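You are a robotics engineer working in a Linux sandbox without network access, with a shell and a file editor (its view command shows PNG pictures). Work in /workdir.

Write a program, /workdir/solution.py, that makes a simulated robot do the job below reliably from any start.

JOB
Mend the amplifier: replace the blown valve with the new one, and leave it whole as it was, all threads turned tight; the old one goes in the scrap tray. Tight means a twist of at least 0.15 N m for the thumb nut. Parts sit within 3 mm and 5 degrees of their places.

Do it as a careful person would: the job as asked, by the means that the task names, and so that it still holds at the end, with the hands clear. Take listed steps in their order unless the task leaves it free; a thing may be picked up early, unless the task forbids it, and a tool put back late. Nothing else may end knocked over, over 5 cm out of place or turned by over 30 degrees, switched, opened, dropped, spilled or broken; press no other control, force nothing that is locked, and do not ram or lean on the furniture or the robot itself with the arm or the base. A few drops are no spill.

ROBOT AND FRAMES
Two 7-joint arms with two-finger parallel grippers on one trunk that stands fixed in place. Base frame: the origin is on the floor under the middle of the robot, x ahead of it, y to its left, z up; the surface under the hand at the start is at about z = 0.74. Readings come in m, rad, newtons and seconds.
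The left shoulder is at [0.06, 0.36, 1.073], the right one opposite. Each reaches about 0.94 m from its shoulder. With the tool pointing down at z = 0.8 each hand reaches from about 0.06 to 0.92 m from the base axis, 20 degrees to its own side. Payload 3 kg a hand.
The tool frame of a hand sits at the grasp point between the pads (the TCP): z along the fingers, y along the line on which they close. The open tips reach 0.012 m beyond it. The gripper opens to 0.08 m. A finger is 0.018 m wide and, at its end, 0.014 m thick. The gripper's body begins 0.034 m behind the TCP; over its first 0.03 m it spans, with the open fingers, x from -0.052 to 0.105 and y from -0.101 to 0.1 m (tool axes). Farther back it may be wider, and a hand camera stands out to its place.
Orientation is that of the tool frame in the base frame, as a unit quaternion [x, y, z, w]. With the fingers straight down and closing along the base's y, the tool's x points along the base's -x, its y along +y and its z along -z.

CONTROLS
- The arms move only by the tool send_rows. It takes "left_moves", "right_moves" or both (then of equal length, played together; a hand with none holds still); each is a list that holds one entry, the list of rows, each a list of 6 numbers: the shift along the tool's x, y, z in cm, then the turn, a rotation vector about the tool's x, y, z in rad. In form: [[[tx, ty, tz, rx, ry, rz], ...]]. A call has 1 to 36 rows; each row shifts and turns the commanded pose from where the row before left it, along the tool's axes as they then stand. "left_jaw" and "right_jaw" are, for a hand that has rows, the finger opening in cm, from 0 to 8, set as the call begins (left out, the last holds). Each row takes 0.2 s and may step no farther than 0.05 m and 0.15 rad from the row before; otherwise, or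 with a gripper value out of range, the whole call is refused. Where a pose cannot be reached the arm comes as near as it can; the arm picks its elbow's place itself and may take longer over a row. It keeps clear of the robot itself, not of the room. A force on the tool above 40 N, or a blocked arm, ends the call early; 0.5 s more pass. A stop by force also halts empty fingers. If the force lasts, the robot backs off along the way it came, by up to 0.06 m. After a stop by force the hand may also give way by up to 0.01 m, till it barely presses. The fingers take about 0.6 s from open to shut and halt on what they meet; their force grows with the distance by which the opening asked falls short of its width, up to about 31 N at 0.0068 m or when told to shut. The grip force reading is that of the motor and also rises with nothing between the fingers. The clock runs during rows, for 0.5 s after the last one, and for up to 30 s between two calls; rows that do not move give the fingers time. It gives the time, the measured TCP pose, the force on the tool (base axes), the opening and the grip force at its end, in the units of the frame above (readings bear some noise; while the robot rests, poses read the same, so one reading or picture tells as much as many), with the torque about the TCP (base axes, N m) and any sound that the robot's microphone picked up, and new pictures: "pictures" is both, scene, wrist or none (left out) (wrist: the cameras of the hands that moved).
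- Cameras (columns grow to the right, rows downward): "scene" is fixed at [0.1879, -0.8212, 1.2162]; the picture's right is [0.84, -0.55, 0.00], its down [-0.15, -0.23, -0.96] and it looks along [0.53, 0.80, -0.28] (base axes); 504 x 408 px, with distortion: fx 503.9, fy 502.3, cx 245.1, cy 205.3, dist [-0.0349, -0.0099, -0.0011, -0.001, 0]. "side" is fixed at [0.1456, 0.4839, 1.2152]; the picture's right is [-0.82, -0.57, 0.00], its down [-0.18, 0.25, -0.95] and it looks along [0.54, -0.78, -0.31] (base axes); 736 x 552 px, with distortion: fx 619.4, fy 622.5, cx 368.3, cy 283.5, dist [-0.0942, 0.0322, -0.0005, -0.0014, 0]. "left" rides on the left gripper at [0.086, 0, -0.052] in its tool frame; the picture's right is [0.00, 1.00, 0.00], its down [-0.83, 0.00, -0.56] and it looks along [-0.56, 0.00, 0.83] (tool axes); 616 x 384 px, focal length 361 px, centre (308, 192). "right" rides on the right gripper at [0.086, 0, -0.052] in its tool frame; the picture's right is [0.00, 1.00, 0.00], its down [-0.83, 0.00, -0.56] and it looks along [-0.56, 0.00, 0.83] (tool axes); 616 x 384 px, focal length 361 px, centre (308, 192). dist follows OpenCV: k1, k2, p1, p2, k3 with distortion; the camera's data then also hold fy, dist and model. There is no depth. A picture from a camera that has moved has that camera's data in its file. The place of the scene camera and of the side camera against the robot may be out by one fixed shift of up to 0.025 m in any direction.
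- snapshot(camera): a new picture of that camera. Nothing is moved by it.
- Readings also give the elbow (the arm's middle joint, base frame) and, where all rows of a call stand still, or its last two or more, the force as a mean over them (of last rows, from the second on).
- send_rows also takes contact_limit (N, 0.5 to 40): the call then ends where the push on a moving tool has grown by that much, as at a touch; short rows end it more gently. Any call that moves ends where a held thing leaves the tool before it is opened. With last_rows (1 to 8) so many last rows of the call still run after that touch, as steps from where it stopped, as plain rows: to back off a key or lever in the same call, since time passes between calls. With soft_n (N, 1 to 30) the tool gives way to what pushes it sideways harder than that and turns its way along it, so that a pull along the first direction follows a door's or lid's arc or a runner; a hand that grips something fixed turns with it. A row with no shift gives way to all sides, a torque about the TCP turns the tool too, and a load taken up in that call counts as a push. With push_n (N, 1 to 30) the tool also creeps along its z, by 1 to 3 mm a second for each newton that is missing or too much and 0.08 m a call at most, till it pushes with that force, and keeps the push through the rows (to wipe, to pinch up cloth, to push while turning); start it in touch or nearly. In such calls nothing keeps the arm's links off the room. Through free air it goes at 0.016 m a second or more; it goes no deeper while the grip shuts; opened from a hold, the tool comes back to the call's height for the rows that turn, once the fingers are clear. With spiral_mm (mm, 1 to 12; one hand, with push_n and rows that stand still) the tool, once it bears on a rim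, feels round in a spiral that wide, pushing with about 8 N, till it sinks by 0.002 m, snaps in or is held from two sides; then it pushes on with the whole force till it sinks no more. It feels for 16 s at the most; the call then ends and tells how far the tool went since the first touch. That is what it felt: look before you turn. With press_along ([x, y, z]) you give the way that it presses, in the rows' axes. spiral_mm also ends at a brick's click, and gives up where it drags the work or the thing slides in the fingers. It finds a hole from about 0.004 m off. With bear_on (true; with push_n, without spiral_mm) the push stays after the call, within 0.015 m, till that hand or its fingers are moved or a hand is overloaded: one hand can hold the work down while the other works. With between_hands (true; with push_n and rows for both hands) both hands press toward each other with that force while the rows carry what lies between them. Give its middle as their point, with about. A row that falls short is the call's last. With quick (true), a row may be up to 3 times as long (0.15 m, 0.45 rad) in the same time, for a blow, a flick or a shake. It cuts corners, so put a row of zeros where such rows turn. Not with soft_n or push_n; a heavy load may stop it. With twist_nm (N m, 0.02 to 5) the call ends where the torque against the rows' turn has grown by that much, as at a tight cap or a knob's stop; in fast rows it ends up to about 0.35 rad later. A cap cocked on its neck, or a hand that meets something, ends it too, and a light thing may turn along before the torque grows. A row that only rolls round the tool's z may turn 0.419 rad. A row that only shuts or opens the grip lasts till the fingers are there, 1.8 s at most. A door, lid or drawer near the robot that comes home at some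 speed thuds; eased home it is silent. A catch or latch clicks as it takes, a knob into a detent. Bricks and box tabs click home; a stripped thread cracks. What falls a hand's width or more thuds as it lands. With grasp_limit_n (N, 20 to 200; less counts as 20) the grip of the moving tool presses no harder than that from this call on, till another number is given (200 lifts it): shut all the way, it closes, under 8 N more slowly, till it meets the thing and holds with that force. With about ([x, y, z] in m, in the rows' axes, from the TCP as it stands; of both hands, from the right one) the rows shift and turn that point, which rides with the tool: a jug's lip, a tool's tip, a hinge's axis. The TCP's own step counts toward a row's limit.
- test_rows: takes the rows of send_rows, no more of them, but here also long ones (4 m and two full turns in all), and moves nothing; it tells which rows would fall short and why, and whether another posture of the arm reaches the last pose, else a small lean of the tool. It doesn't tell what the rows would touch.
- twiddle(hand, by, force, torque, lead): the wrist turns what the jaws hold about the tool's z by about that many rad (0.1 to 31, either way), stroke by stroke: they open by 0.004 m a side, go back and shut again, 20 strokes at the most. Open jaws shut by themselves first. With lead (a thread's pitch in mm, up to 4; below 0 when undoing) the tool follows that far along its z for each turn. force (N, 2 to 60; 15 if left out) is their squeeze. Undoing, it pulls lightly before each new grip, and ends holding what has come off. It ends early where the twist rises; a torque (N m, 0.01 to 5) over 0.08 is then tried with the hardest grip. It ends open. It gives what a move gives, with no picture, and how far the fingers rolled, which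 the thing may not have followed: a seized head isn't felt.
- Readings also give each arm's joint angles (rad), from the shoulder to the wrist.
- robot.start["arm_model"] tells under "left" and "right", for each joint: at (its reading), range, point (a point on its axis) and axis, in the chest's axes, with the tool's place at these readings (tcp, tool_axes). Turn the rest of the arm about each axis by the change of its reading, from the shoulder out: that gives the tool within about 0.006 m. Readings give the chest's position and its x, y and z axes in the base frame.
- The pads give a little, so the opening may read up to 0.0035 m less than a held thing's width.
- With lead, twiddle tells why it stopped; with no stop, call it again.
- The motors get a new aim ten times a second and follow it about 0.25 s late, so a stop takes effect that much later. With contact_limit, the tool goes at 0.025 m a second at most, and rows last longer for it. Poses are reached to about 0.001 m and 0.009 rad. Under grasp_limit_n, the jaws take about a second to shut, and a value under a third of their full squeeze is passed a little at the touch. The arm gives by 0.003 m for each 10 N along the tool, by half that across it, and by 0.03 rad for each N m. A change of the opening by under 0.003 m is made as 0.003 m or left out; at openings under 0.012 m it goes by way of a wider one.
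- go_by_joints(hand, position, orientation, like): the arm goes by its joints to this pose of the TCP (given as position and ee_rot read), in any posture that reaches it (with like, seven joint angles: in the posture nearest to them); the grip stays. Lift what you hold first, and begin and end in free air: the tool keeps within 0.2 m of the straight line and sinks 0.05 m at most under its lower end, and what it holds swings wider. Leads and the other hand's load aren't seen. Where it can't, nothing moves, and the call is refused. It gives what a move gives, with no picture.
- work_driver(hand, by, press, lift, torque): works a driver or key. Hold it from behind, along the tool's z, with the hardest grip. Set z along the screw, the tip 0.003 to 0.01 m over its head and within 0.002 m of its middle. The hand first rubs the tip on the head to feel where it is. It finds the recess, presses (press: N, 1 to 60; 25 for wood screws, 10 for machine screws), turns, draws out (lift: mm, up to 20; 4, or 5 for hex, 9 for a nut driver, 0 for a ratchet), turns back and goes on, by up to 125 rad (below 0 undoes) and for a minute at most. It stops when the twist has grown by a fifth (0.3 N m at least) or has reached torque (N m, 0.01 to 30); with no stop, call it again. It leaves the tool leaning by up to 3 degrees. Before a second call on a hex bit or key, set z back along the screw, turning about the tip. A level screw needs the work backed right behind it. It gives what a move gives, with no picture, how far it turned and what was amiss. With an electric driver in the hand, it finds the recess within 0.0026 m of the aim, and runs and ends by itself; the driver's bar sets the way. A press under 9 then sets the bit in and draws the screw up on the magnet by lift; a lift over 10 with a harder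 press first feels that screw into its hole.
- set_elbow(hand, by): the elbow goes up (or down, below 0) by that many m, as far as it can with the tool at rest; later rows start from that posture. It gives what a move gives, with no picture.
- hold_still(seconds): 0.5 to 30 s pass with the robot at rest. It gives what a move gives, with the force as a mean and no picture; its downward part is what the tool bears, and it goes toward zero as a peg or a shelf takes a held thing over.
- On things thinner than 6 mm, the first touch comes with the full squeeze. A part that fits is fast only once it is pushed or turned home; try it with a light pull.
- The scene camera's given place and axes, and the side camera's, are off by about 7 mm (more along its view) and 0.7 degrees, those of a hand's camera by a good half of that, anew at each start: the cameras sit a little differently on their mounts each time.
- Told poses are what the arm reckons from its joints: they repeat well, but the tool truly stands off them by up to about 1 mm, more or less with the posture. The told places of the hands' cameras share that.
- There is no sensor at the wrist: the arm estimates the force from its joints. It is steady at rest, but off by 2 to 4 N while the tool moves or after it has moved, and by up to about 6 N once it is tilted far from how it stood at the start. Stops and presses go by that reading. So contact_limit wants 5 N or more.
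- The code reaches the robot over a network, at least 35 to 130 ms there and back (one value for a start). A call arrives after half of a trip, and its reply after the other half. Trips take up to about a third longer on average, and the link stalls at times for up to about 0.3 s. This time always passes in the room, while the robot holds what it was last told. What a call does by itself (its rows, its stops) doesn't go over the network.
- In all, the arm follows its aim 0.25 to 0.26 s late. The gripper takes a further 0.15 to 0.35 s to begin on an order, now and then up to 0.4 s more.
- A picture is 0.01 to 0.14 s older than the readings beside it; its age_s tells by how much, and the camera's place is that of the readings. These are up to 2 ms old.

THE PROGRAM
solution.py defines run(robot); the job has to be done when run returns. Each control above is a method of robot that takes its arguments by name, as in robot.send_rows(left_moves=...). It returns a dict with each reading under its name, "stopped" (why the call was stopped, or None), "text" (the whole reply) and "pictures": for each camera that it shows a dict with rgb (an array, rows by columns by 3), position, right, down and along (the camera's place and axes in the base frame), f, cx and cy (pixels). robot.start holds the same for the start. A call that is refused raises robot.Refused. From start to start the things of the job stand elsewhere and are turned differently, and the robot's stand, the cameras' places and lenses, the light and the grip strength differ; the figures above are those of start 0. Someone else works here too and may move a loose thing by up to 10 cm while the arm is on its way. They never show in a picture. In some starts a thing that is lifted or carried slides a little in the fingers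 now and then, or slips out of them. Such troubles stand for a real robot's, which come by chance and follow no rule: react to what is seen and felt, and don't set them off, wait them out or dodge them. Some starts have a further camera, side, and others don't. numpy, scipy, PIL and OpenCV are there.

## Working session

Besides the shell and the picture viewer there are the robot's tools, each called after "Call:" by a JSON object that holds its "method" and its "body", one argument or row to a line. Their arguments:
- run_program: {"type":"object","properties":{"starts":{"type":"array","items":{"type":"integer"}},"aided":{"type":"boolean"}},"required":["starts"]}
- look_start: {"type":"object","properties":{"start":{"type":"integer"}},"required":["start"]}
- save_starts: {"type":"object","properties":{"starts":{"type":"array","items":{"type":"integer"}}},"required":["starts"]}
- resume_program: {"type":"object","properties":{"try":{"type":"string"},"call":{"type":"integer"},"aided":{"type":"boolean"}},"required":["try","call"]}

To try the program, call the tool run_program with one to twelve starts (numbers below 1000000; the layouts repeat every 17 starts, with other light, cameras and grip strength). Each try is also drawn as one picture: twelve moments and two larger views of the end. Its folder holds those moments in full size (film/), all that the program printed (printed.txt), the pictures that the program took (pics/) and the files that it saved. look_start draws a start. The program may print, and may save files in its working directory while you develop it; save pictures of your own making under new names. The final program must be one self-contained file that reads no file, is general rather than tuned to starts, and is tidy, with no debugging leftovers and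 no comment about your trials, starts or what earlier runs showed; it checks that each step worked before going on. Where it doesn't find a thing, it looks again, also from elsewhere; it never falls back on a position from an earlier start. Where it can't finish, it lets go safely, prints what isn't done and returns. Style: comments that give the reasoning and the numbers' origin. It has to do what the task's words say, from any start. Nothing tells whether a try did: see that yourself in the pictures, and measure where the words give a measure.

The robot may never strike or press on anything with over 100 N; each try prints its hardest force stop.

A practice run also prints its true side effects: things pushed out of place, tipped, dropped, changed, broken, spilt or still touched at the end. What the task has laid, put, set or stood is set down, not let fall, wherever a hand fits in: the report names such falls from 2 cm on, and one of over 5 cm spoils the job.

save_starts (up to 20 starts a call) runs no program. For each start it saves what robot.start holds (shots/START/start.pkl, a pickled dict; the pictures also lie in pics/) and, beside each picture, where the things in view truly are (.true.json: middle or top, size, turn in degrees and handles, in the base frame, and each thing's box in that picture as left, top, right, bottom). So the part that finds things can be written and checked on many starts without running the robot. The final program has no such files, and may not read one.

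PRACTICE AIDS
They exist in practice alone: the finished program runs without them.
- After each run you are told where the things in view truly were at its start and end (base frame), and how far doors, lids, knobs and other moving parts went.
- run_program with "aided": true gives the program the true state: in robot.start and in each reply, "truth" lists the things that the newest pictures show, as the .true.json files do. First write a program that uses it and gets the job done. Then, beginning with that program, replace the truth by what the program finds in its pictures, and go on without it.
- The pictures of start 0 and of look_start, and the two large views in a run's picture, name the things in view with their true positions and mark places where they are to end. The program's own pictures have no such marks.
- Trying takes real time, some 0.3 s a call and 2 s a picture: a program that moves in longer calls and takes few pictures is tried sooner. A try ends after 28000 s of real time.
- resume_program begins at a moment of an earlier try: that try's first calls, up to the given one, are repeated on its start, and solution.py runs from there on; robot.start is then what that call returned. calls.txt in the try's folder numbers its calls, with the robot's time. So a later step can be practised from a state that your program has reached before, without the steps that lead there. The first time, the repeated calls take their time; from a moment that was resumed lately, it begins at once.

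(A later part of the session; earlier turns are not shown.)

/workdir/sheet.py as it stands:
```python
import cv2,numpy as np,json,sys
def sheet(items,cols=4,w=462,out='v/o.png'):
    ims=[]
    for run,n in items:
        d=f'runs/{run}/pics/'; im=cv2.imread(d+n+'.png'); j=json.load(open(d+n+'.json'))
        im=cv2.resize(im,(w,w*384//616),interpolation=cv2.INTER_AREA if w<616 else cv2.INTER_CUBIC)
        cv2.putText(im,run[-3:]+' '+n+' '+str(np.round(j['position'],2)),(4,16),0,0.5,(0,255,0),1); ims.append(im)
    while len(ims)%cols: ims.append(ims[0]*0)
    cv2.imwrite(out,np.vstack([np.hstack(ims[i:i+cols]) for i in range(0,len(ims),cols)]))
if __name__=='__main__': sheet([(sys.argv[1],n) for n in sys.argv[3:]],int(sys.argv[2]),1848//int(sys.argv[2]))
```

Call:
{"method": "run_program", "body": {
  "starts": [248,249,250,251,252,253,254,255,256,257,258,259]
}}

```text
start 248: the program ran to its end; ended at 1389 s after 928 calls; force stops 0; side effects: none; picture: runs/073_start248/film.png
truly, at the start (base frame, m): valve retainer middle [0.656, 0.005, 0.884], turned -90.0 degrees; valve cage middle [0.656, 0.005, 0.864], turned -90.0 degrees; valve middle [0.656, 0.05, 0.837], turned -90.0 degrees; valve middle [0.534, -0.173, 0.794], turned -89.0 degrees; thumb nut middle [0.656, 0.005, 0.895], turned -90.0 degrees; thumb nut middle [0.656, 0.106, 0.922], turned -90.0 degrees; thumb nut middle [0.656, -0.096, 0.922], turned -90.0 degrees; blown valve middle [0.656, -0.04, 0.837], turned -90.0 degrees; scrap top [0.502, -0.033, 0.744], turned -168.0 degrees; diffuser block middle [0.541, -0.283, 0.781], turned -96.0 degrees; diffuser block middle [0.465, -0.285, 0.757], turned -90.0 degrees; diffuser block middle [0.617, -0.283, 0.781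], turned -91.0 degrees; diffuser block middle [0.538, -0.36, 0.769], turned -87.0 degrees; diffuser block middle [0.465, -0.36, 0.757], turned -84.0 degrees; valve holder middle [0.534, -0.173, 0.751], turned -89.0 degrees; diffuser block middle [0.693, -0.28, 0.793], turned -95.0 degrees
truly, at the end (base frame, m): valve retainer middle [0.655, 0.005, 0.884], turned -90.0 degrees; valve cage middle [0.656, 0.005, 0.864], turned -90.0 degrees; valve middle [0.656, 0.05, 0.837], turned -90.0 degrees; valve middle [0.656, -0.04, 0.837], turned -90.0 degrees; thumb nut middle [0.656, 0.005, 0.895], turned 11.0 degrees; thumb nut middle [0.656, 0.106, 0.922], turned -20.0 degrees; thumb nut middle [0.656, -0.096, 0.922], turned 95.0 degrees; blown valve middle [0.499, -0.021, 0.76], turned 44.0 degrees; scrap top [0.502, -0.033, 0.744], turned -168.0 degrees; diffuser block middle [0.465, -0.51, 0.757], turned -85.0 degrees
The new valve is in, and the amplifier is closed and tight.

start 249: the program ran to its end; ended at 1355 s after 922 calls; force stops 0; side effects: none; picture: runs/073_start249/film.png
truly, at the start (base frame, m): valve retainer middle [0.656, -0.195, 0.884], turned -90.0 degrees; valve cage middle [0.656, -0.195, 0.864], turned -90.0 degrees; valve middle [0.656, -0.15, 0.837], turned -90.0 degrees; valve middle [0.494, -0.334, 0.794], turned -93.0 degrees; thumb nut middle [0.656, -0.195, 0.895], turned -90.0 degrees; thumb nut middle [0.656, -0.094, 0.922], turned -90.0 degrees; thumb nut middle [0.656, -0.296, 0.922], turned -90.0 degrees; blown valve middle [0.656, -0.24, 0.837], turned -90.0 degrees; scrap top [0.498, -0.041, 0.744], turned -82.0 degrees; valve holder middle [0.494, -0.334, 0.751], turned -93.0 degrees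; diffuser block middle [0.541, -0.483, 0.781], turned -96.0 degrees; diffuser block middle [0.465, -0.485, 0.757], turned -90.0 degrees; red patch lead middle [0.653, 0.225, 0.743]; red plug middle [0.554, 0.206, 0.746], turned 90.0 degrees; red plug middle [0.554, 0.244, 0.746], turned 90.0 degrees; orange patch lead middle [0.652, 0.298, 0.743]
truly, at the end (base frame, m): valve retainer middle [0.656, -0.195, 0.884], turned -90.0 degrees; valve cage middle [0.656, -0.195, 0.864], turned -90.0 degrees; valve middle [0.656, -0.15, 0.837], turned -90.0 degrees; valve middle [0.656, -0.24, 0.837], turned -90.0 degrees; thumb nut middle [0.656, -0.195, 0.895], turned -92.0 degrees; thumb nut middle [0.656, -0.094, 0.922], turned -47.0 degrees; thumb nut middle [0.656, -0.296, 0.922], turned 11.0 degrees; blown valve middle [0.491, -0.042, 0.76], turned 99.0 degrees; scrap top [0.498, -0.041, 0.744], turned -82.0 degrees; diffuser block middle [0.465, -0.56, 0.757], turned -84.0 degrees; diffuser block middle [0.465, -0.71, 0.757], turned -85.0 degrees; diffuser block middle [0.465, -0.485, 0.757], turned -90.0 degrees
The new valve is in, and the amplifier is closed and tight.

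start 250: the program ran to its end; ended at 1434 s after 941 calls; force stops 0; side effects: none; picture: runs/073_start250/film.png
truly, at the start (base frame, m): valve retainer middle [0.656, 0.005, 0.884], turned -90.0 degrees; valve cage middle [0.656, 0.005, 0.864], turned -90.0 degrees; valve middle [0.656, 0.05, 0.837], turned -90.0 degrees; valve middle [0.478, -0.138, 0.794], turned -81.0 degrees; thumb nut middle [0.656, 0.106, 0.922], turned -90.0 degrees; thumb nut middle [0.656, -0.096, 0.922], turned -90.0 degrees; blown valve middle [0.656, -0.04, 0.837], turned -90.0 degrees; scrap top [0.517, 0.069, 0.744], turned -112.0 degrees; diffuser block middle [0.541, -0.283, 0.781], turned -96.0 degrees; diffuser block middle [0.617, -0.283, 0.781], turned -91.0 degrees; diffuser block middle [0.693, -0.28, 0.793], turned -95.0 degrees; scrap tray middle [0.517, 0.069, 0.757], turned -112.0 degrees
truly, at the end (base frame, m): valve retainer middle [0.655, 0.005, 0.884], turned -90.0 degrees; valve cage middle [0.655, 0.006, 0.864], turned -90.0 degrees; valve middle [0.656, 0.05, 0.837], turned -90.0 degrees; valve middle [0.656, -0.04, 0.837], turned -90.0 degrees; thumb nut middle [0.656, 0.106, 0.922], turned 35.0 degrees; thumb nut middle [0.655, -0.096, 0.922], turned -66.0 degrees; blown valve middle [0.512, 0.065, 0.76], turned 100.0 degrees; scrap top [0.517, 0.069, 0.744], turned -112.0 degrees; diffuser block middle [0.465, -0.51, 0.757], turned -85.0 degrees
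Trying again: the cage slipped out of the fingers.
The new valve is in, and the amplifier is closed and tight.

start 251: the program ran to its end; ended at 1341 s after 880 calls; force stops 0; side effects: none; picture: runs/073_start251/film.png
truly, at the start (base frame, m): valve retainer middle [0.706, 0.055, 0.884], turned -90.0 degrees; valve cage middle [0.706, 0.055, 0.864], turned -90.0 degrees; valve middle [0.706, 0.1, 0.837], turned -90.0 degrees; valve middle [0.659, -0.149, 0.794], turned -98.0 degrees; thumb nut middle [0.706, 0.055, 0.895], turned -90.0 degrees; thumb nut middle [0.706, 0.156, 0.922], turned -90.0 degrees; thumb nut middle [0.706, -0.046, 0.922], turned -90.0 degrees; blown valve middle [0.706, 0.01, 0.837], turned -90.0 degrees; scrap top [0.557, 0.006, 0.744], turned 140.0 degrees; diffuser block middle [0.591, -0.233, 0.781], turned -96.0 degrees; diffuser block middle [0.667, -0.233, 0.781], turned -91.0 degrees; diffuser block middle [0.743, -0.23, 0.793], turned -95.0 degrees; diffuser block middle [0.588, -0.31, 0.769], turned -87.0 degrees; diffuser block middle [0.515, -0.235, 0.757], turned -90.0 degrees; valve holder middle [0.659, -0.149, 0.751], turned -98.0 degrees; diffuser block middle [0.515, -0.31, 0.757], turned -84.0 degrees
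truly, at the end (base frame, m): valve retainer middle [0.706, 0.055, 0.884], turned -90.0 degrees; valve cage middle [0.706, 0.055, 0.864], turned -90.0 degrees; valve middle [0.706, 0.1, 0.837], turned -90.0 degrees; valve middle [0.706, 0.01, 0.837], turned -90.0 degrees; thumb nut middle [0.706, 0.055, 0.895], turned -31.0 degrees; thumb nut middle [0.706, 0.156, 0.922], turned 37.0 degrees; thumb nut middle [0.706, -0.046, 0.922], turned -65.0 degrees; blown valve middle [0.545, 0.001, 0.76], turned 109.0 degrees; scrap top [0.557, 0.006, 0.744], turned 140.0 degrees
The new valve is in, and the amplifier is closed and tight.

start 252: the program ran to its end; ended at 1860 s after 1235 calls; force stops 0; side effects: none; picture: runs/073_start252/film.png
truly, at the start (base frame, m): valve retainer middle [0.656, -0.095, 0.884], turned -90.0 degrees; valve cage middle [0.656, -0.095, 0.864], turned -90.0 degrees; valve middle [0.656, -0.05, 0.837], turned -90.0 degrees; valve middle [0.651, -0.294, 0.794], turned -52.0 degrees; thumb nut middle [0.656, -0.095, 0.895], turned -90.0 degrees; thumb nut middle [0.656, 0.006, 0.922], turned -90.0 degrees; thumb nut middle [0.656, -0.196, 0.922], turned -90.0 degrees; blown valve middle [0.656, -0.14, 0.837], turned -90.0 degrees; scrap top [0.507, 0.02, 0.744], turned -76.0 degrees; diffuser block middle [0.541, -0.383, 0.781], turned -96.0 degrees; diffuser block middle [0.617, -0.383, 0.781], turned -91.0 degrees; diffuser block middle [0.465, -0.385, 0.757], turned -90.0 degrees; diffuser block middle [0.538, -0.46, 0.769], turned -87.0 degrees; diffuser block middle [0.693, -0.38, 0.793], turned -95.0 degrees; diffuser block middle [0.465, -0.46, 0.757], turned -84.0 degrees; valve holder middle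 [0.651, -0.294, 0.751], turned -52.0 degrees
truly, at the end (base frame, m): valve retainer middle [0.656, -0.095, 0.884], turned -90.0 degrees; valve cage middle [0.656, -0.096, 0.864], turned -91.0 degrees; valve middle [0.656, -0.05, 0.837], turned -90.0 degrees; valve middle [0.656, -0.14, 0.837], turned -90.0 degrees; thumb nut middle [0.656, -0.095, 0.895], turned 66.0 degrees; thumb nut middle [0.656, 0.006, 0.922], turned -17.0 degrees; thumb nut middle [0.656, -0.196, 0.922], turned 116.0 degrees; blown valve middle [0.499, 0.016, 0.76], turned 136.0 degrees; scrap top [0.507, 0.02, 0.744], turned -76.0 degrees; diffuser block middle [0.465, -0.61, 0.757], turned -85.0 degrees; diffuser block middle [0.538, -0.61, 0.769], turned -94.0 degrees
Trying again: the right cage nut slipped out of the fingers.
Trying again: the right cage nut lay upside down.
Trying again: the retainer's nut slipped out of the fingers.
Trying again: the retainer's nut lay upside down.
The new valve is in, and the amplifier is closed and tight.

start 253: the program ran to its end; ended at 1657 s after 979 calls; force stops 0; side effects: none; picture: runs/073_start253/film.png
truly, at the start (base frame, m): valve retainer middle [0.706, 0.055, 0.884], turned -90.0 degrees; valve cage middle [0.706, 0.055, 0.864], turned -90.0 degrees; valve middle [0.706, 0.1, 0.837], turned -90.0 degrees; valve middle [0.575, -0.054, 0.794], turned -87.0 degrees; thumb nut middle [0.706, 0.055, 0.895], turned -90.0 degrees; thumb nut middle [0.706, 0.156, 0.922], turned -90.0 degrees; thumb nut middle [0.706, -0.046, 0.922], turned -90.0 degrees; blown valve middle [0.706, 0.01, 0.837], turned -90.0 degrees; scrap top [0.553, 0.164, 0.744], turned -70.0 degrees; diffuser block middle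 [0.591, -0.233, 0.781], turned -96.0 degrees; diffuser block middle [0.667, -0.233, 0.781], turned -91.0 degrees; diffuser block middle [0.743, -0.23, 0.793], turned -95.0 degrees; diffuser block middle [0.588, -0.31, 0.769], turned -87.0 degrees; diffuser block middle [0.819, -0.23, 0.793], turned -92.0 degrees; diffuser block middle [0.515, -0.235, 0.757], turned -90.0 degrees; diffuser block middle [0.515, -0.31, 0.757], turned -84.0 degrees
truly, at the end (base frame, m): valve retainer middle [0.706, 0.056, 0.884], turned -90.0 degrees; valve cage middle [0.854, 0.483, 0.773], turned -84.0 degrees; valve middle [0.706, 0.1, 0.837], turned -90.0 degrees; valve middle [0.706, 0.01, 0.837], turned -90.0 degrees; thumb nut middle [0.706, 0.055, 0.895], turned 14.0 degrees; thumb nut middle [0.708, 0.331, 0.747], turned 49.0 degrees; thumb nut middle [0.562, 0.05, 0.747], turned -1.0 degrees; blown valve middle [0.546, 0.155, 0.76], turned 138.0 degrees; scrap top [0.553, 0.164, 0.744], turned -70.0 degrees
Trying again: the cage slipped out of the fingers.
Trying again: the cage fell and is not to be found.
Trying again: the cage fell and is not to be found.
Trying again: the cage fell and is not to be found.
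Trying again: the cage is not to be found.
Trying again: the cage lies on its side, and no hand gets at its handle.
Trying again: the cage lies on its side, and no hand gets at its handle.
Stopped: the cage lies on its side, and no hand gets at its handle.
Not done: put the cage back; do up the right cage nut; do up the left cage nut.

start 254: the program ran to its end; ended at 1275 s after 847 calls; force stops 0; side effects: none; picture: runs/073_start254/film.png
truly, at the start (base frame, m): valve retainer middle [0.656, -0.245, 0.884], turned -90.0 degrees; valve cage middle [0.656, -0.245, 0.864], turned -90.0 degrees; valve middle [0.656, -0.2, 0.837], turned -90.0 degrees; valve middle [0.516, -0.438, 0.794], turned -63.0 degrees; thumb nut middle [0.656, -0.245, 0.895], turned -90.0 degrees; thumb nut middle [0.656, -0.144, 0.922], turned -90.0 degrees; thumb nut middle [0.656, -0.346, 0.922], turned -90.0 degrees; blown valve middle [0.656, -0.29, 0.837], turned -90.0 degrees; scrap top [0.511, -0.099, 0.744], turned -84.0 degrees; valve holder middle [0.516, -0.438, 0.751], turned -63.0 degrees; diffuser block middle [0.465, -0.535, 0.757], turned -90.0 degrees; diffuser block middle [0.541, -0.533, 0.781], turned -96.0 degrees; diffuser block middle [0.617, -0.533, 0.781], turned -91.0 degrees
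truly, at the end (base frame, m): valve retainer middle [0.656, -0.245, 0.884], turned -90.0 degrees; valve cage middle [0.656, -0.246, 0.864], turned -90.0 degrees; valve middle [0.655, -0.2, 0.837], turned -90.0 degrees; valve middle [0.655, -0.29, 0.837], turned -90.0 degrees; thumb nut middle [0.655, -0.245, 0.895], turned -68.0 degrees; thumb nut middle [0.655, -0.144, 0.922], turned 3.0 degrees; thumb nut middle [0.655, -0.346, 0.922], turned -16.0 degrees; blown valve middle [0.505, -0.1, 0.76], turned 129.0 degrees; scrap top [0.511, -0.099, 0.744], turned -84.0 degrees; diffuser block middle [0.465, -0.61, 0.757], turned -84.0 degrees; diffuser block middle [0.465, -0.535, 0.757], turned -90.0 degrees; diffuser block middle [0.465, -0.76, 0.757], turned -85.0 degrees; diffuser block middle [0.541, -0.533, 0.781], turned -96.0 degrees; diffuser block middle [0.538, -0.61, 0.769], turned -87.0 degrees
The new valve is in, and the amplifier is closed and tight.

start 255: the program ran to its end; ended at 1374 s after 870 calls; force stops 0; side effects: none; picture: runs/073_start255/film.png
truly, at the start (base frame, m): valve retainer middle [0.706, -0.195, 0.884], turned -90.0 degrees; valve cage middle [0.706, -0.195, 0.864], turned -90.0 degrees; valve middle [0.706, -0.15, 0.837], turned -90.0 degrees; valve middle [0.554, -0.271, 0.794], turned -101.0 degrees; thumb nut middle [0.706, -0.195, 0.895], turned -90.0 degrees; thumb nut middle [0.706, -0.094, 0.922], turned -90.0 degrees; thumb nut middle [0.706, -0.296, 0.922], turned -90.0 degrees; blown valve middle [0.706, -0.24, 0.837], turned -90.0 degrees; scrap top [0.565, -0.108, 0.744], turned -78.0 degrees; diffuser block middle [0.591, -0.483, 0.781], turned -96.0 degrees; diffuser block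 middle [0.515, -0.485, 0.757], turned -90.0 degrees; valve holder middle [0.554, -0.271, 0.751], turned -101.0 degrees
truly, at the end (base frame, m): valve retainer middle [0.706, -0.196, 0.884], turned -90.0 degrees; valve cage middle [0.706, -0.194, 0.864], turned -90.0 degrees; valve middle [0.705, -0.15, 0.837], turned -90.0 degrees; valve middle [0.706, -0.24, 0.837], turned -90.0 degrees; thumb nut middle [0.706, -0.195, 0.895], turned -17.0 degrees; thumb nut middle [0.705, -0.094, 0.922], turned 14.0 degrees; thumb nut middle [0.706, -0.296, 0.922], turned 16.0 degrees; blown valve middle [0.555, -0.11, 0.76], turned 104.0 degrees; scrap top [0.565, -0.108, 0.744], turned -78.0 degrees
Trying again: the cage slipped out of the fingers.
The new valve is in, and the amplifier is closed and tight.

start 256: the program ran to its end; ended at 1389 s after 934 calls; force stops 1, the hardest at 40 N; side effects: none; picture: runs/073_start256/film.png
truly, at the start (base frame, m): valve retainer middle [0.656, 0.005, 0.884], turned -90.0 degrees; valve cage middle [0.656, 0.005, 0.864], turned -90.0 degrees; valve middle [0.656, 0.05, 0.837], turned -90.0 degrees; valve middle [0.544, -0.095, 0.794], turned -90.0 degrees; thumb nut middle [0.656, 0.005, 0.895], turned -90.0 degrees; thumb nut middle [0.656, 0.106, 0.922], turned -90.0 degrees; thumb nut middle [0.656, -0.096, 0.922], turned -90.0 degrees; blown valve middle [0.656, -0.04, 0.837], turned -90.0 degrees; scrap top [0.511, 0.093, 0.744], turned -105.0 degrees; diffuser block middle [0.693, -0.28, 0.793], turned -95.0 degrees; diffuser block middle [0.617, -0.283, 0.781], turned -91.0 degrees; diffuser block middle [0.541, -0.283, 0.781], turned -96.0 degrees; red plug middle [0.554,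 0.406, 0.746], turned 90.0 degrees; diffuser block middle [0.769, -0.28, 0.793], turned -92.0 degrees
truly, at the end (base frame, m): valve retainer middle [0.47, -0.041, 0.744], turned -90.0 degrees; valve cage middle [0.46, 0.39, 0.814], turned -45.0 degrees; valve middle [0.656, 0.05, 0.837], turned -90.0 degrees; valve middle [0.656, -0.04, 0.837], turned -90.0 degrees; thumb nut middle [0.49, -0.18, 0.747], turned -7.0 degrees; thumb nut middle [0.6, 0.29, 0.747], turned 59.0 degrees; thumb nut middle [0.661, 0.29, 0.747], turned 69.0 degrees; blown valve middle [0.507, 0.092, 0.76], turned 107.0 degrees; scrap top [0.511, 0.093, 0.744], turned -105.0 degrees; diffuser block middle [0.465, -0.51, 0.757], turned -85.0 degrees
Trying again: the retainer's nut slipped out of the fingers.
Trying again: the retainer's nut slipped out of the fingers.
Trying again: the retainer's nut slipped out of the fingers.
Trying again: there is no room for the gripper at the retainer.
Trying again: there is no room for the gripper at the retainer.
Trying again: there is no room for the gripper at the retainer.
Trying again: there is no room for the gripper at the retainer.
Trying again: there is no room for the gripper at the retainer.
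Trying again: there is no room for the gripper at the retainer.
Trying again: there is no room for the gripper at the retainer.
Stopped: there is no room for the gripper at the retainer.
Not done: put the retainer back; do up the retainer's nut; put the cage back; do up the right cage nut; do up the left cage nut.

start 257: the program ran to its end; ended at 1334 s after 880 calls; force stops 0; side effects: none; picture: runs/073_start257/film.png
truly, at the start (base frame, m): valve retainer middle [0.706, 0.055, 0.884], turned -90.0 degrees; valve cage middle [0.706, 0.055, 0.864], turned -90.0 degrees; valve middle [0.706, 0.1, 0.837], turned -90.0 degrees; valve middle [0.577, -0.085, 0.794], turned -67.0 degrees; thumb nut middle [0.706, 0.055, 0.895], turned -90.0 degrees; thumb nut middle [0.706, 0.156, 0.922], turned -90.0 degrees; thumb nut middle [0.706, -0.046, 0.922], turned -90.0 degrees; blown valve middle [0.706, 0.01, 0.837], turned -90.0 degrees; scrap top [0.563, 0.09, 0.744], turned -117.0 degrees; diffuser block middle [0.591, -0.233, 0.781], turned -96.0 degrees; diffuser block middle [0.515, -0.235, 0.757], turned -90.0 degrees; diffuser block middle [0.667, -0.233, 0.781], turned -91.0 degrees; valve holder middle [0.577, -0.085, 0.751], turned -67.0 degrees; diffuser block middle [0.588, -0.31, 0.769], turned -87.0 degrees; diffuser block middle [0.515, -0.31, 0.757], turned -84.0 degrees; diffuser block middle [0.743, -0.23, 0.793], turned -95.0 degrees
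truly, at the end (base frame, m): valve retainer middle [0.706, 0.055, 0.884], turned -90.0 degrees; valve cage middle [0.706, 0.054, 0.864], turned -90.0 degrees; valve middle [0.706, 0.1, 0.837], turned -90.0 degrees; valve middle [0.705, 0.01, 0.837], turned -90.0 degrees; thumb nut middle [0.706, 0.055, 0.895], turned -66.0 degrees; thumb nut middle [0.706, 0.156, 0.922], turned 83.0 degrees; thumb nut middle [0.705, -0.046, 0.922], turned -10.0 degrees; blown valve middle [0.557, 0.095, 0.76], turned 61.0 degrees; scrap top [0.563, 0.09, 0.744], turned -117.0 degrees
The new valve is in, and the amplifier is closed and tight.

start 258: the program ran to its end; ended at 1317 s after 884 calls; force stops 0; side effects: none; picture: runs/073_start258/film.png
truly, at the start (base frame, m): valve retainer middle [0.756, -0.145, 0.884], turned -90.0 degrees; valve cage middle [0.756, -0.145, 0.864], turned -90.0 degrees; valve middle [0.756, -0.1, 0.837], turned -90.0 degrees; valve middle [0.611, -0.351, 0.794], turned -82.0 degrees; thumb nut middle [0.756, -0.145, 0.895], turned -90.0 degrees; thumb nut middle [0.756, -0.044, 0.922], turned -90.0 degrees; thumb nut middle [0.756, -0.246, 0.922], turned -90.0 degrees; blown valve middle [0.756, -0.19, 0.837], turned -90.0 degrees; scrap top [0.621, -0.216, 0.744], turned -20.0 degrees; diffuser block middle [0.641, -0.433, 0.781], turned -96.0 degrees; diffuser block middle [0.565, -0.435, 0.757], turned -90.0 degrees; valve holder middle [0.611, -0.351, 0.751], turned -82.0 degrees; scrap tray middle [0.621, -0.216, 0.757], turned -20.0 degrees; diffuser block middle [0.717, -0.433, 0.781], turned -91.0 degrees; diffuser block middle [0.565, -0.51, 0.757], turned -84.0 degrees; diffuser block middle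 [0.638, -0.51, 0.769], turned -87.0 degrees
truly, at the end (base frame, m): valve retainer middle [0.756, -0.145, 0.884], turned -90.0 degrees; valve cage middle [0.756, -0.144, 0.864], turned -90.0 degrees; valve middle [0.756, -0.1, 0.837], turned -90.0 degrees; valve middle [0.756, -0.19, 0.837], turned -90.0 degrees; thumb nut middle [0.756, -0.145, 0.895], turned 6.0 degrees; thumb nut middle [0.756, -0.044, 0.922], turned 12.0 degrees; thumb nut middle [0.756, -0.246, 0.922], turned -2.0 degrees; blown valve middle [0.62, -0.215, 0.76], turned 72.0 degrees; scrap top [0.623, -0.217, 0.744], turned -20.0 degrees
The new valve is in, and the amplifier is closed and tight.

start 259: the program ran to its end; ended at 1318 s after 879 calls; force stops 0; side effects: none; picture: runs/073_start259/film.png
truly, at the start (base frame, m): valve retainer middle [0.706, -0.195, 0.884], turned -90.0 degrees; valve cage middle [0.706, -0.195, 0.864], turned -90.0 degrees; valve middle [0.706, -0.15, 0.837], turned -90.0 degrees; valve middle [0.589, -0.272, 0.794], turned -118.0 degrees; thumb nut middle [0.706, -0.195, 0.895], turned -90.0 degrees; thumb nut middle [0.706, -0.094, 0.922], turned -90.0 degrees; thumb nut middle [0.706, -0.296, 0.922], turned -90.0 degrees; blown valve middle [0.706, -0.24, 0.837], turned -90.0 degrees; scrap top [0.57, -0.048, 0.744], turned -100.0 degrees; diffuser block middle [0.591, -0.483, 0.781], turned -96.0 degrees; valve holder middle [0.589, -0.272, 0.751], turned -118.0 degrees; diffuser block middle [0.515, -0.485, 0.757], turned -90.0 degrees; scrap tray middle [0.57, -0.048, 0.757], turned -100.0 degrees; diffuser block middle [0.667, -0.483, 0.781], turned -91.0 degrees; diffuser block middle [0.515, -0.56,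 0.757], turned -84.0 degrees; diffuser block middle [0.588, -0.56, 0.769], turned -87.0 degrees
truly, at the end (base frame, m): valve retainer middle [0.706, -0.196, 0.884], turned -90.0 degrees; valve cage middle [0.706, -0.194, 0.864], turned -90.0 degrees; valve middle [0.705, -0.15, 0.837], turned -90.0 degrees; valve middle [0.705, -0.24, 0.837], turned -90.0 degrees; thumb nut middle [0.705, -0.195, 0.895], turned -14.0 degrees; thumb nut middle [0.705, -0.094, 0.922], turned -25.0 degrees; thumb nut middle [0.705, -0.296, 0.922], turned -46.0 degrees; blown valve middle [0.564, -0.051, 0.76], turned 112.0 degrees; scrap top [0.57, -0.048, 0.744], turned -100.0 degrees
The new valve is in, and the amplifier is closed and tight.
```

```bash
cd /workdir; for s in 253 256; do echo; echo $s; ls runs/073_start$s/pics | grep png | sed 's/.png//' | tail -62 | tr '\n' ' '; done; echo; sed -n 1007,1104p main.py; sed -n 1125,1326p main.py
```

```text
253
527_left 547_left 553_left 572_left 598_left 605_left 612_left 622_left 635_left 642_left 661_left 672_left 676_left 739_left 744_left 748_left 758_left 761_left 764_left 768_left 771_left 774_left 780_left 785_left 790_left 793_left 796_left 799_left 802_left 805_left 812_left 817_left 821_left 824_left 827_left 830_left 833_left 837_left 843_left 848_left 852_left 855_left 858_left 862_left 865_left 868_left 871_left 874_left 877_left 889_left 905_left 910_left 914_left 917_left 920_left 948_right 953_right 960_left 963_left 966_left 994_right 999_right 
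256
521_left 529_left 536_left 541_left 560_left 566_left 573_left 594_left 599_right 617_right 620_right 624_right 629_right 636_right 643_right 647_right 662_right 668_right 699_right 705_right 709_right 720_right 726_right 741_left 750_left 756_left 762_left 766_left 780_right 783_right 790_right 796_right 809_left 810_left 816_right 821_right 828_right 834_right 844_right 864_right 872_left 878_left 883_left 888_left 894_left 899_left 905_left 911_left 916_left 921_left 927_left 932_left 937_left 943_left 948_left 953_left 960_left 965_left 970_left 976_left 981_left 986_left 
                    part.pose = motion @ part.pose

    def map_bench(self):
        """Tell the bench from the drop before it; what stands on it unknown may be 0.11 m tall."""
        # Behind its edge all is bench, and a gap of up to 0.2 m in that edge is a thing on it.
        bench = np.maximum.accumulate(cv2.morphologyEx(self.bare.astype(np.uint8), cv2.MORPH_CLOSE, np.ones((1, 41))))
        self.inland = cv2.distanceTransform(bench, cv2.DIST_L2, 5) * CELL
        # Where things stand so thick that no bench shows, it is taken to run on as before the amplifier.
        bench = bench | bench[:, self.cells(self.amp.p[None])[1]]
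        unknown = bench * ~self.bare * (self.distances(self.obstacles()) > 0.04)
        # Blurred, a mere line such as the joint between two benches is up to 3 cm wide.
        unknown = cv2.morphologyEx(unknown, cv2.MORPH_OPEN, np.ones((7, 7)))[::3, ::3] > 0
        x, y = self.X[::3, ::3][unknown], self.Y[::3, ::3][unknown]
        self.clutter = np.vstack([np.c_[x, y, np.full(len(x), BENCH + z)] for z in (0.03, 0.07, 0.11)])

    def cells(self, points):
        cells = np.round((points[:, :2] - [self.X[0, 0], self.Y[0, 0]]) / CELL).astype(int)
        return tuple(np.clip(cells, 0, np.array(self.X.shape) - 1).T)

    def distances(self, points):
        """Each cell's level distance from the nearest of the points."""
        empty = np.ones(self.X.shape, np.uint8)
        empty[self.cells(points)] = 0
        return cv2.distanceTransform(empty, cv2.DIST_L2, 5) * CELL

    def room(self, points):
        """Each cell's distance from the points, from what is not bare bench, and from a line 3 cm within its edge."""
        bare = cv2.distanceTransform(self.bare.astype(np.uint8), cv2.DIST_L2, 5) * CELL
        return np.min([bare, self.inland - 0.03, self.distances(points) - 0.005], 0)

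    def free_spot(self, part, holder=None):
        """Bare bench near a part's seat, in reach, away from the edge, and with room for the gripper."""
        home = self.amp(part.seat.p)
        waiting = [other for other in self.parts if other.spot and other is not part]
        # The cage is off the amplifier only while its own nuts lie still, so it is not in the gripper's way there.
        solids = [o.solid * [1, 1, 0] if o is self.cage and part in self.cage_nuts else o.solid for o in waiting]
        points = np.vstack([self.obstacles(part), self.clutter, *(o.spot(solid) for o, solid in zip(waiting, solids))])
        room = self.room(points)
        if part is self.cage:  # so tall a thing must leave the gripper's half width free round the others
            others = [self.tray.pose.p, self.spare.pose.p, *(o.spot.p for o in waiting if o not in self.cage_nuts)]
            room = np.minimum(room, self.distances(np.array(others)) - 0.105)
        ranges = {hand: np.hypot(self.X - hand.shoulder[0], self.Y - hand.shoulder[1]) for hand in self.hands}
        fitters = [self.nearest(home), *(hand for hand in self.hands if hand.amp and hand.distance(home) < REACH)]
        stretch = np.maximum(np.min([ranges[hand] for hand in fitters], 0), ranges.get(holder, 0))
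        cramp = np.minimum(*ranges.values())
        open_ = (cramp > NEAR) & (stretch < REACH + 0.025 * (part is not self.cage))
        tall = self.distances(points[points[:, 2] > BENCH + 0.045])  # from what reaches up to the gripper's body
        body = block(0.2, 0.056, 0) if part is self.retainer else block(0.08, 0.08, 0)
        choices = []
        for yaw in self.amp.yaw + (np.arange(-1, 3) * PI / 4 if part.face.period else np.zeros(1)):
            margin = least_under(room, part.solid, yaw)
            merit = np.minimum(margin, 0.025) - 0.1 * np.hypot(self.X - home[0], self.Y - home[1]) - 0.002 * abs(yaw)
            # Someone may move it farther off, or nearer, or up to something tall.
            merit -= 0.5 * np.maximum(np.maximum(stretch - REACH, NEAR - cramp) + 0.07, 0)
            merit -= 0.3 * np.maximum(0.08 - least_under(tall, body, yaw), 0) * (part is not self.cage)
            merit += 0.2 * np.minimum(self.inland, 0.15) * (part in self.nuts)  # a nut that slips may roll
            fits = open_ & (margin > 0.005) & (tall > 0.055)
            choices += [(merit[i, j], self.X[i, j], self.Y[i, j], yaw) for i, j in 2 * np.argwhere(fits[::2, ::2])]
        best = None
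        for merit, x, y, yaw in sorted(choices, reverse=True):
            if best and merit < best.merit:
                break
            spot = Pose((x, y, BENCH), rz(yaw))
            hand = holder or self.nearest(spot.p, home)
            grips = part.grips[::3 if part in self.nuts else 1]
            free = np.array([self.grip_room(hand, spot @ grip, part, points) > 0.01 for grip in grips])
            # A nut is best gripped twice, crosswise.
            spot.merit = merit - 0.05 * (part in self.nuts and not any(free & np.roll(free, len(free) // 4)))
            if any(free) and (not best or spot.merit > best.merit):
                best = spot
        if not best:
            raise Trouble(f"there is no room for the {part.name}")
        return best

    def plan_spots(self):
        """Whichever part chooses first may crowd out the others, so several orders are compared."""
        plans = []
        for order in itertools.permutations(([self.cage], [self.retainer], self.nuts)):
            for part in self.parts:
                part.spot = None
            with contextlib.suppress(Trouble):
                # The retainer and its nut choose once more, since they have to reckon with the cage's spot.
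                for part in itertools.chain(*order, [self.retainer, self.retainer_nut]):
                    part.spot = self.free_spot(part)
                plans.append({part: part.spot for part in self.parts if part.spot})
        if not plans:
            raise Trouble("there is no room on the bench for the parts")
        for part, spot in max(plans, key=lambda plan: sum(spot.merit for spot in plan.values())).items():
            part.spot = spot

    def carry(self, hand, goal):
        """Take a load to a pose by a way that stays over the bench, so that a slip cannot end on the floor."""
        def over_bench(a, b):
            return self.inland[self.cells(np.linspace(a[:2], b[:2], 20))].min() > 0.04

        start, via = hand.aim.p, None
        if not over_bench(start, goal.p):
            corners = sorted(zip(self.X[::4, ::4].flat, self.Y[::4, ::4].flat),
    def sight(self, view, part, radius):
        """The part's pose in a picture, within radius of where it was, or None."""
        was = part.pose
        if not part.face:
            found = search_spare(view, was.p, radius) if part is self.spare and was.p[2] < BENCH + 0.03 else []
            found += [f for f in [upright_valve(view, was)] if f.support > 0.55]  # the hand may shade the holder
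            return Pose(found[0].p, was.R) if found else None
        if part.face.period:
            return search_oblong(view, part.face, was, radius)
        found = self.search_part(view, part, was.p, radius)
        if found:
            part.face = found[0].face
        return found[0] if found else None

    def search_part(self, view, part, centre, radius):
        """Which way up a loose nut lies is only sure from close by, where it is looked at last."""
        if part not in self.nuts:
            return search(view, part.face, centre, radius)
        found = [pose for face in ((NUT,) if part.seated else (NUT, UPTURNED))
                 for pose in search(view, face, centre, radius) if not self.is_other_nut(part, pose)]
        return sorted(found, key=lambda pose: 0.07 * (pose.face is UPTURNED) - pose.support)

    def is_other_nut(self, part, pose):
        return part in self.nuts and any(n is not part and apart(pose.p, n.pose.p) < 0.015 for n in self.nuts)

    def watch(self, hand, target, yaw, distance, slant=None):
        """A picture of the target from this far, or from as much farther as keeps the gripper clear."""
        points = np.vstack([self.obstacles(), self.clutter])
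        slant = slant or (0.36 if hand.load else 0.59)  # a load covers the picture's middle
        while hand.clearance(watching(target, yaw, distance, slant), 0.08, points) < 0.02:
            distance += 0.02
        hand.travel(watching(target, yaw, distance, slant), jaw=None if hand.load else 0.08)
        return hand.look()

    def views(self, hand, target, yaw, stands):
        """Pictures from those of the stands (a swing round the target, a distance) that are in reach."""
        for swing, *stand in stands:
            with contextlib.suppress(Trouble):
                yield self.watch(hand, target, yaw + swing, *stand)

    def locate(self, hand, part, yaw):
        """Look where the part was; failing that from higher up, and then from other sides."""
        stands = (0, 0.33), *((swing, 0.4) for swing in (0, 1.2, -1.2, 2.4, -2.4))
        radii = 0.04, 0.16, 0.2, 0.2, 0.3, 0.3
        for view, radius in zip(self.views(hand, part.pose(part.top * UP), yaw, stands), radii):
            found = self.sight(view, part, radius)
            if found:
                part.pose = found
                return
        part.lost = part is not self.tray
        raise Trouble(f"the {part.name} is not to be found")

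    def three_views(self, hand, target, distance):
        stands = [(swing, distance) for swing in (0, 0.9, -0.9, 1.8, -1.8, 2.7)]
        views = list(itertools.islice(self.views(hand, target, hand.easy_yaw(target), stands), 3))
        if not views:
            raise Trouble(f"the {hand.name} camera does not get to see {target.round(2)}")
        return views

    def triangulate(self, views, part, target, radius, heights):
        """The part's pose by pictures from several sides, wherever among these heights it stands, or None."""
        slopes = (0, 0.27, -0.27) if part is self.retainer else (0,)  # one of its ends may lie on the tray's rim
        guesses = []
        for centre in (at(target, z) for z in heights):
            if part.face:
                guesses += [(pose.face.edges, pose) for view in views
                            for pose in self.search_part(view, part, centre, radius)[:2]]
            else:
                guesses.append((valve_edges, Pose(centre)))
        play = 0.005, 0.005, 0.005, 0.05, 0.05, 0.05
        found = [fit(views, edges, pose @ Pose(R=turn([slope, 0, 0])), play, reaches=(8, 5, 3, 2))
                 for edges, pose in guesses for slope in slopes]
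        found = [f for f in found if f.support > (part.face or NUT).proof and not self.is_other_nut(part, f)]
        return max(found, key=lambda f: f.support, default=None)

    def find_fallen(self, hand, part):
        """Find a part that has slipped, at whatever height it came to rest."""
        was = part.pose
        target, heights = at(was.p, BENCH + 0.05), np.arange(BENCH, was.p[2] + 0.005, 0.008)
        for distance, radius in ((0.33, 0.08), (0.42, 0.25)):
            views = self.three_views(hand, target, distance)
            pose = self.triangulate(views, part, target, radius, heights)
            if part in self.nuts:  # a plug looks much like one on its rim, but it was there from the first
                rolled = (found for found in search_rolled(views, target, radius)
                          if self.bare[self.cells(found.p[None])].all() and not self.is_other_nut(part, found))
                pose = self.inspect_nut(hand, part, pose, next(rolled, None))
            if part is self.cage:
                self.right_cage(search_toppled(views, CAGE_CUES, part.solid, target, radius + 0.07))
            if part is self.retainer:
                for view in views:  # the other red things
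                    view.hide(self.tray.pose(block(0.136, 0.116, TRAY.height)))
                    view.hide(self.amp(on_front((-0.13, 0.13), (0, CHASSIS_TOP))))
                self.right_retainer(hand, search_toppled(views, RETAINER_CUES, part.solid, target, radius + 0.07))
            if pose:
                # The views give the height to 2 mm; what it may lie on gives it exactly.
                floors = BENCH + np.array([0, TRAY_FLOOR, CHASSIS_TOP, CAGE_TOP, part.seat.p[2]])
                floor = floors[abs(floors - pose.p[2]).argmin()]
                period = part.face.period if part.face else 0
                part.pose = Pose(at(pose.p, floor if abs(floor - pose.p[2]) < 0.003 else max(pose.p[2], BENCH)),
                                 rz(was.yaw + (wrap(pose.yaw - was.yaw, period) if period else 0)))
                if part is self.retainer and abs(pose.R[2, 1]) > 0.1:
                    self.drag_clear(hand, part, self.obstacles(part))
                    raise Trouble(f"the {part.name} lay aslant")
                # A nut that has dropped over its stud may have caught the thread.
                part.seated = part in self.nuts and np.linalg.norm(self.amp(part.seat(THREAD * UP)) - pose.p) < 0.004
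                part.lost, part.risen = False, THREAD
                return
        raise Trouble(f"the {part.name} fell and is not to be found")

    def inspect_nut(self, hand, part, flat, rolled):
        """Gives the pose of a nut that lies flat, or None; one that stands on its rim, or aslant, is laid down.

        From afar all of these, and one that lies boss up, pass for an upright one at another height.
        """
        if not flat and not rolled:
            return None
        place = flat.p if flat else at(rolled.p, BENCH)
        views = self.three_views(hand, place, 0.17)
        near = self.triangulate(views, part, place, 0.012, place[2] + 0.004 * np.arange(-1, 2))
        for rolled in search_rolled(views, place, 0.015)[:1]:
            if not near or rolled.support > near.support:
                part.pose = rolled.level(BENCH)
                self.tip_over(hand, part, at(rolled.p, BENCH + HEAD), rolled.R @ (0, 0.025, 0))
        if near and near.tilt > 0.25:  # it can rest on the edges of its head and its boss, at 37 degrees
            part.pose, downhill = Pose(near.p), at(near.R[:, 2], 0) / math.sin(near.tilt)
            self.tip_over(hand, part, max(near(NUT.points), key=lambda p: p[2]), 0.025 * downhill)
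        return near or flat

    def right_retainer(self, hand, pose):
        """If it stands on its edge, or leans on something, lay it down."""
        if not pose:
            return
        part, (foot, crest) = self.retainer, sorted(pose([(-0.017, 0, 0.004), (0.017, 0, 0.004)]), key=lambda p: p[2])
        part.pose = Pose(at(crest, max(foot[2] - 0.004, BENCH)), rz(pose.yaw))
        self.tip_over(hand, part, crest, part.pose.R @ (0.03, 0, 0))

    def tip_over(self, hand, part, crest, way):
        """Wipe the crest of a part that stands on edge this way, or the other if that has more of the room it needs."""
        points = self.obstacles(part)
        beside = KDTree(points[points[:, 2] > part.pose.p[2] + 0.002, :2])
        ways = sorted((way, -way), key=lambda w: -min(beside.query((part.pose(part.solid) + w)[:, :2])[0].min(), 0.02))
        # A nut is so thick that flat tips may just slide it along.
        if not self.drag(hand, part, crest, ways, points, edgewise=part in self.nuts):
            raise Trouble(f"the {part.name} stands on its edge where the fingers do not get at it")
        raise Trouble(f"the {part.name} stood on its edge")

    def right_cage(self, pose):
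        """If it lies on its side, take it by the ends of its handle, turn it upright, and stand it on the bench."""
        if not pose:
            return
        part = self.cage
        hand, grip = self.come_over_toppled(pose)
        part.pose, part.held = pose, grip.inv()
        for goal in ((pose @ grip).ahead(-0.02), pose @ grip):
            if hand.send(hand.line(hand.aim, goal, 0.01), contact_limit=8)["stopped"]:
                raise Trouble(f"something is in the way to the handle of the {part.name}")
        if abs(hand.grip(0) - HANDLE_LENGTH) > 0.005:
            raise Trouble(f"the handle of the {part.name} is not between the fingers")
        hand.load = part
        try:
            hand.move(hand.aim.level(TURNING_HEIGHT), 0.015)
            hand.move(Pose(hand.aim.p, rz(pose.yaw) @ grip.R))
            hand.move(self.over_free_bench(hand, part))
        finally:  # this grip is of no use for anything else, so the cage goes down wherever it is by now
            if hand.load:
                hand.lower(hand.aim.level(BENCH + grip.p[2]), 0.02, step=0.008, limit=8)
                hand.load, part.pose = None, hand.pose @ part.held
                hand.grip(0.08)
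                hand.move(hand.aim.ahead(-0.05), 0.015)
        raise Trouble(f"the {part.name} lay on its side")

    def over_free_bench(self, hand, part):
        """The nearest pose at the hand's height from which it can lower its load onto bare bench."""
        points, held = np.vstack([self.obstacles(part), self.clutter]), hand.aim @ part.held
        places = [Pose((self.X[i, j], self.Y[i, j], BENCH), rz(yaw)) for yaw in held.yaw + np.arange(-2, 3) * PI / 6
                  for i, j in 4 * np.argwhere(least_under(self.room(points), part.solid, yaw)[::4, ::4] > 0.01)]
        places = sorted((place for place in places if NEAR < hand.distance(place.p) < REACH),
                        key=lambda place: apart(place.p, held.p) + 0.1 * abs(wrap(place.yaw - held.yaw)))
        for goal in (place @ part.held.inv() for place in places[:150]):
            above = goal.level(hand.aim.p[2])
            rows = hand.line(hand.aim, above, 0.045) + hand.line(above, goal, 0.045)
            if hand.clearance(goal, 0.08, points) > 0.005 and hand.in_reach(rows):
                return above
        raise Trouble(f"the {hand.name} hand reaches no free place for the {part.name}")

    def come_over_toppled(self, pose):
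        """Bring a hand over the toppled cage, leaning so that it can turn it upright; gives that hand and its grip."""
        handle = pose(ENDWISE[0].p)
        points = np.vstack([self.obstacles(self.cage), block(0.4, 0.4, 0) + at(handle, BENCH)])
        for hand in sorted(self.hands, key=lambda hand: hand.distance(handle)):
            grips = [g for g in ENDWISE if (pose @ g).R[2, 2] < 0 and hand.clearance(pose @ g, 0.08, points) > 0.005]
            for grip in sorted(grips, key=lambda g: hand.clearance(pose @ g, 0.08, self.clutter) < 0.005):
                above = (pose @ grip).level(TURNING_HEIGHT)
                way = above.ahead(-0.02), pose @ grip, above, Pose(above.p, rz(pose.yaw) @ grip.R)
                self.use(hand).rise(TURNING_HEIGHT)
                rows = [row for a, b in zip(way, way[1:]) for row in hand.line(a, b, 0.05)]
                if hand.swing(way[0]) and hand.in_reach(rows):
                    hand.move(way[0], jaw=0.08, exact=True)
                    return hand, grip
        raise Trouble("the cage lies on its side, and no hand gets at its handle")

    # -- taking and putting
```

```bash
cd /workdir; python sheet.py 073_start256 3 643_right 780_right 796_right 821_right 834_right 864_right 872_left 883_left 986_left; cp v/o.png v/o256.png; python sheet.py 073_start253 3 748_left 758_left 768_left 774_left 796_left 865_left 877_left 889_left 966_left
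```

```text
(no output)
```

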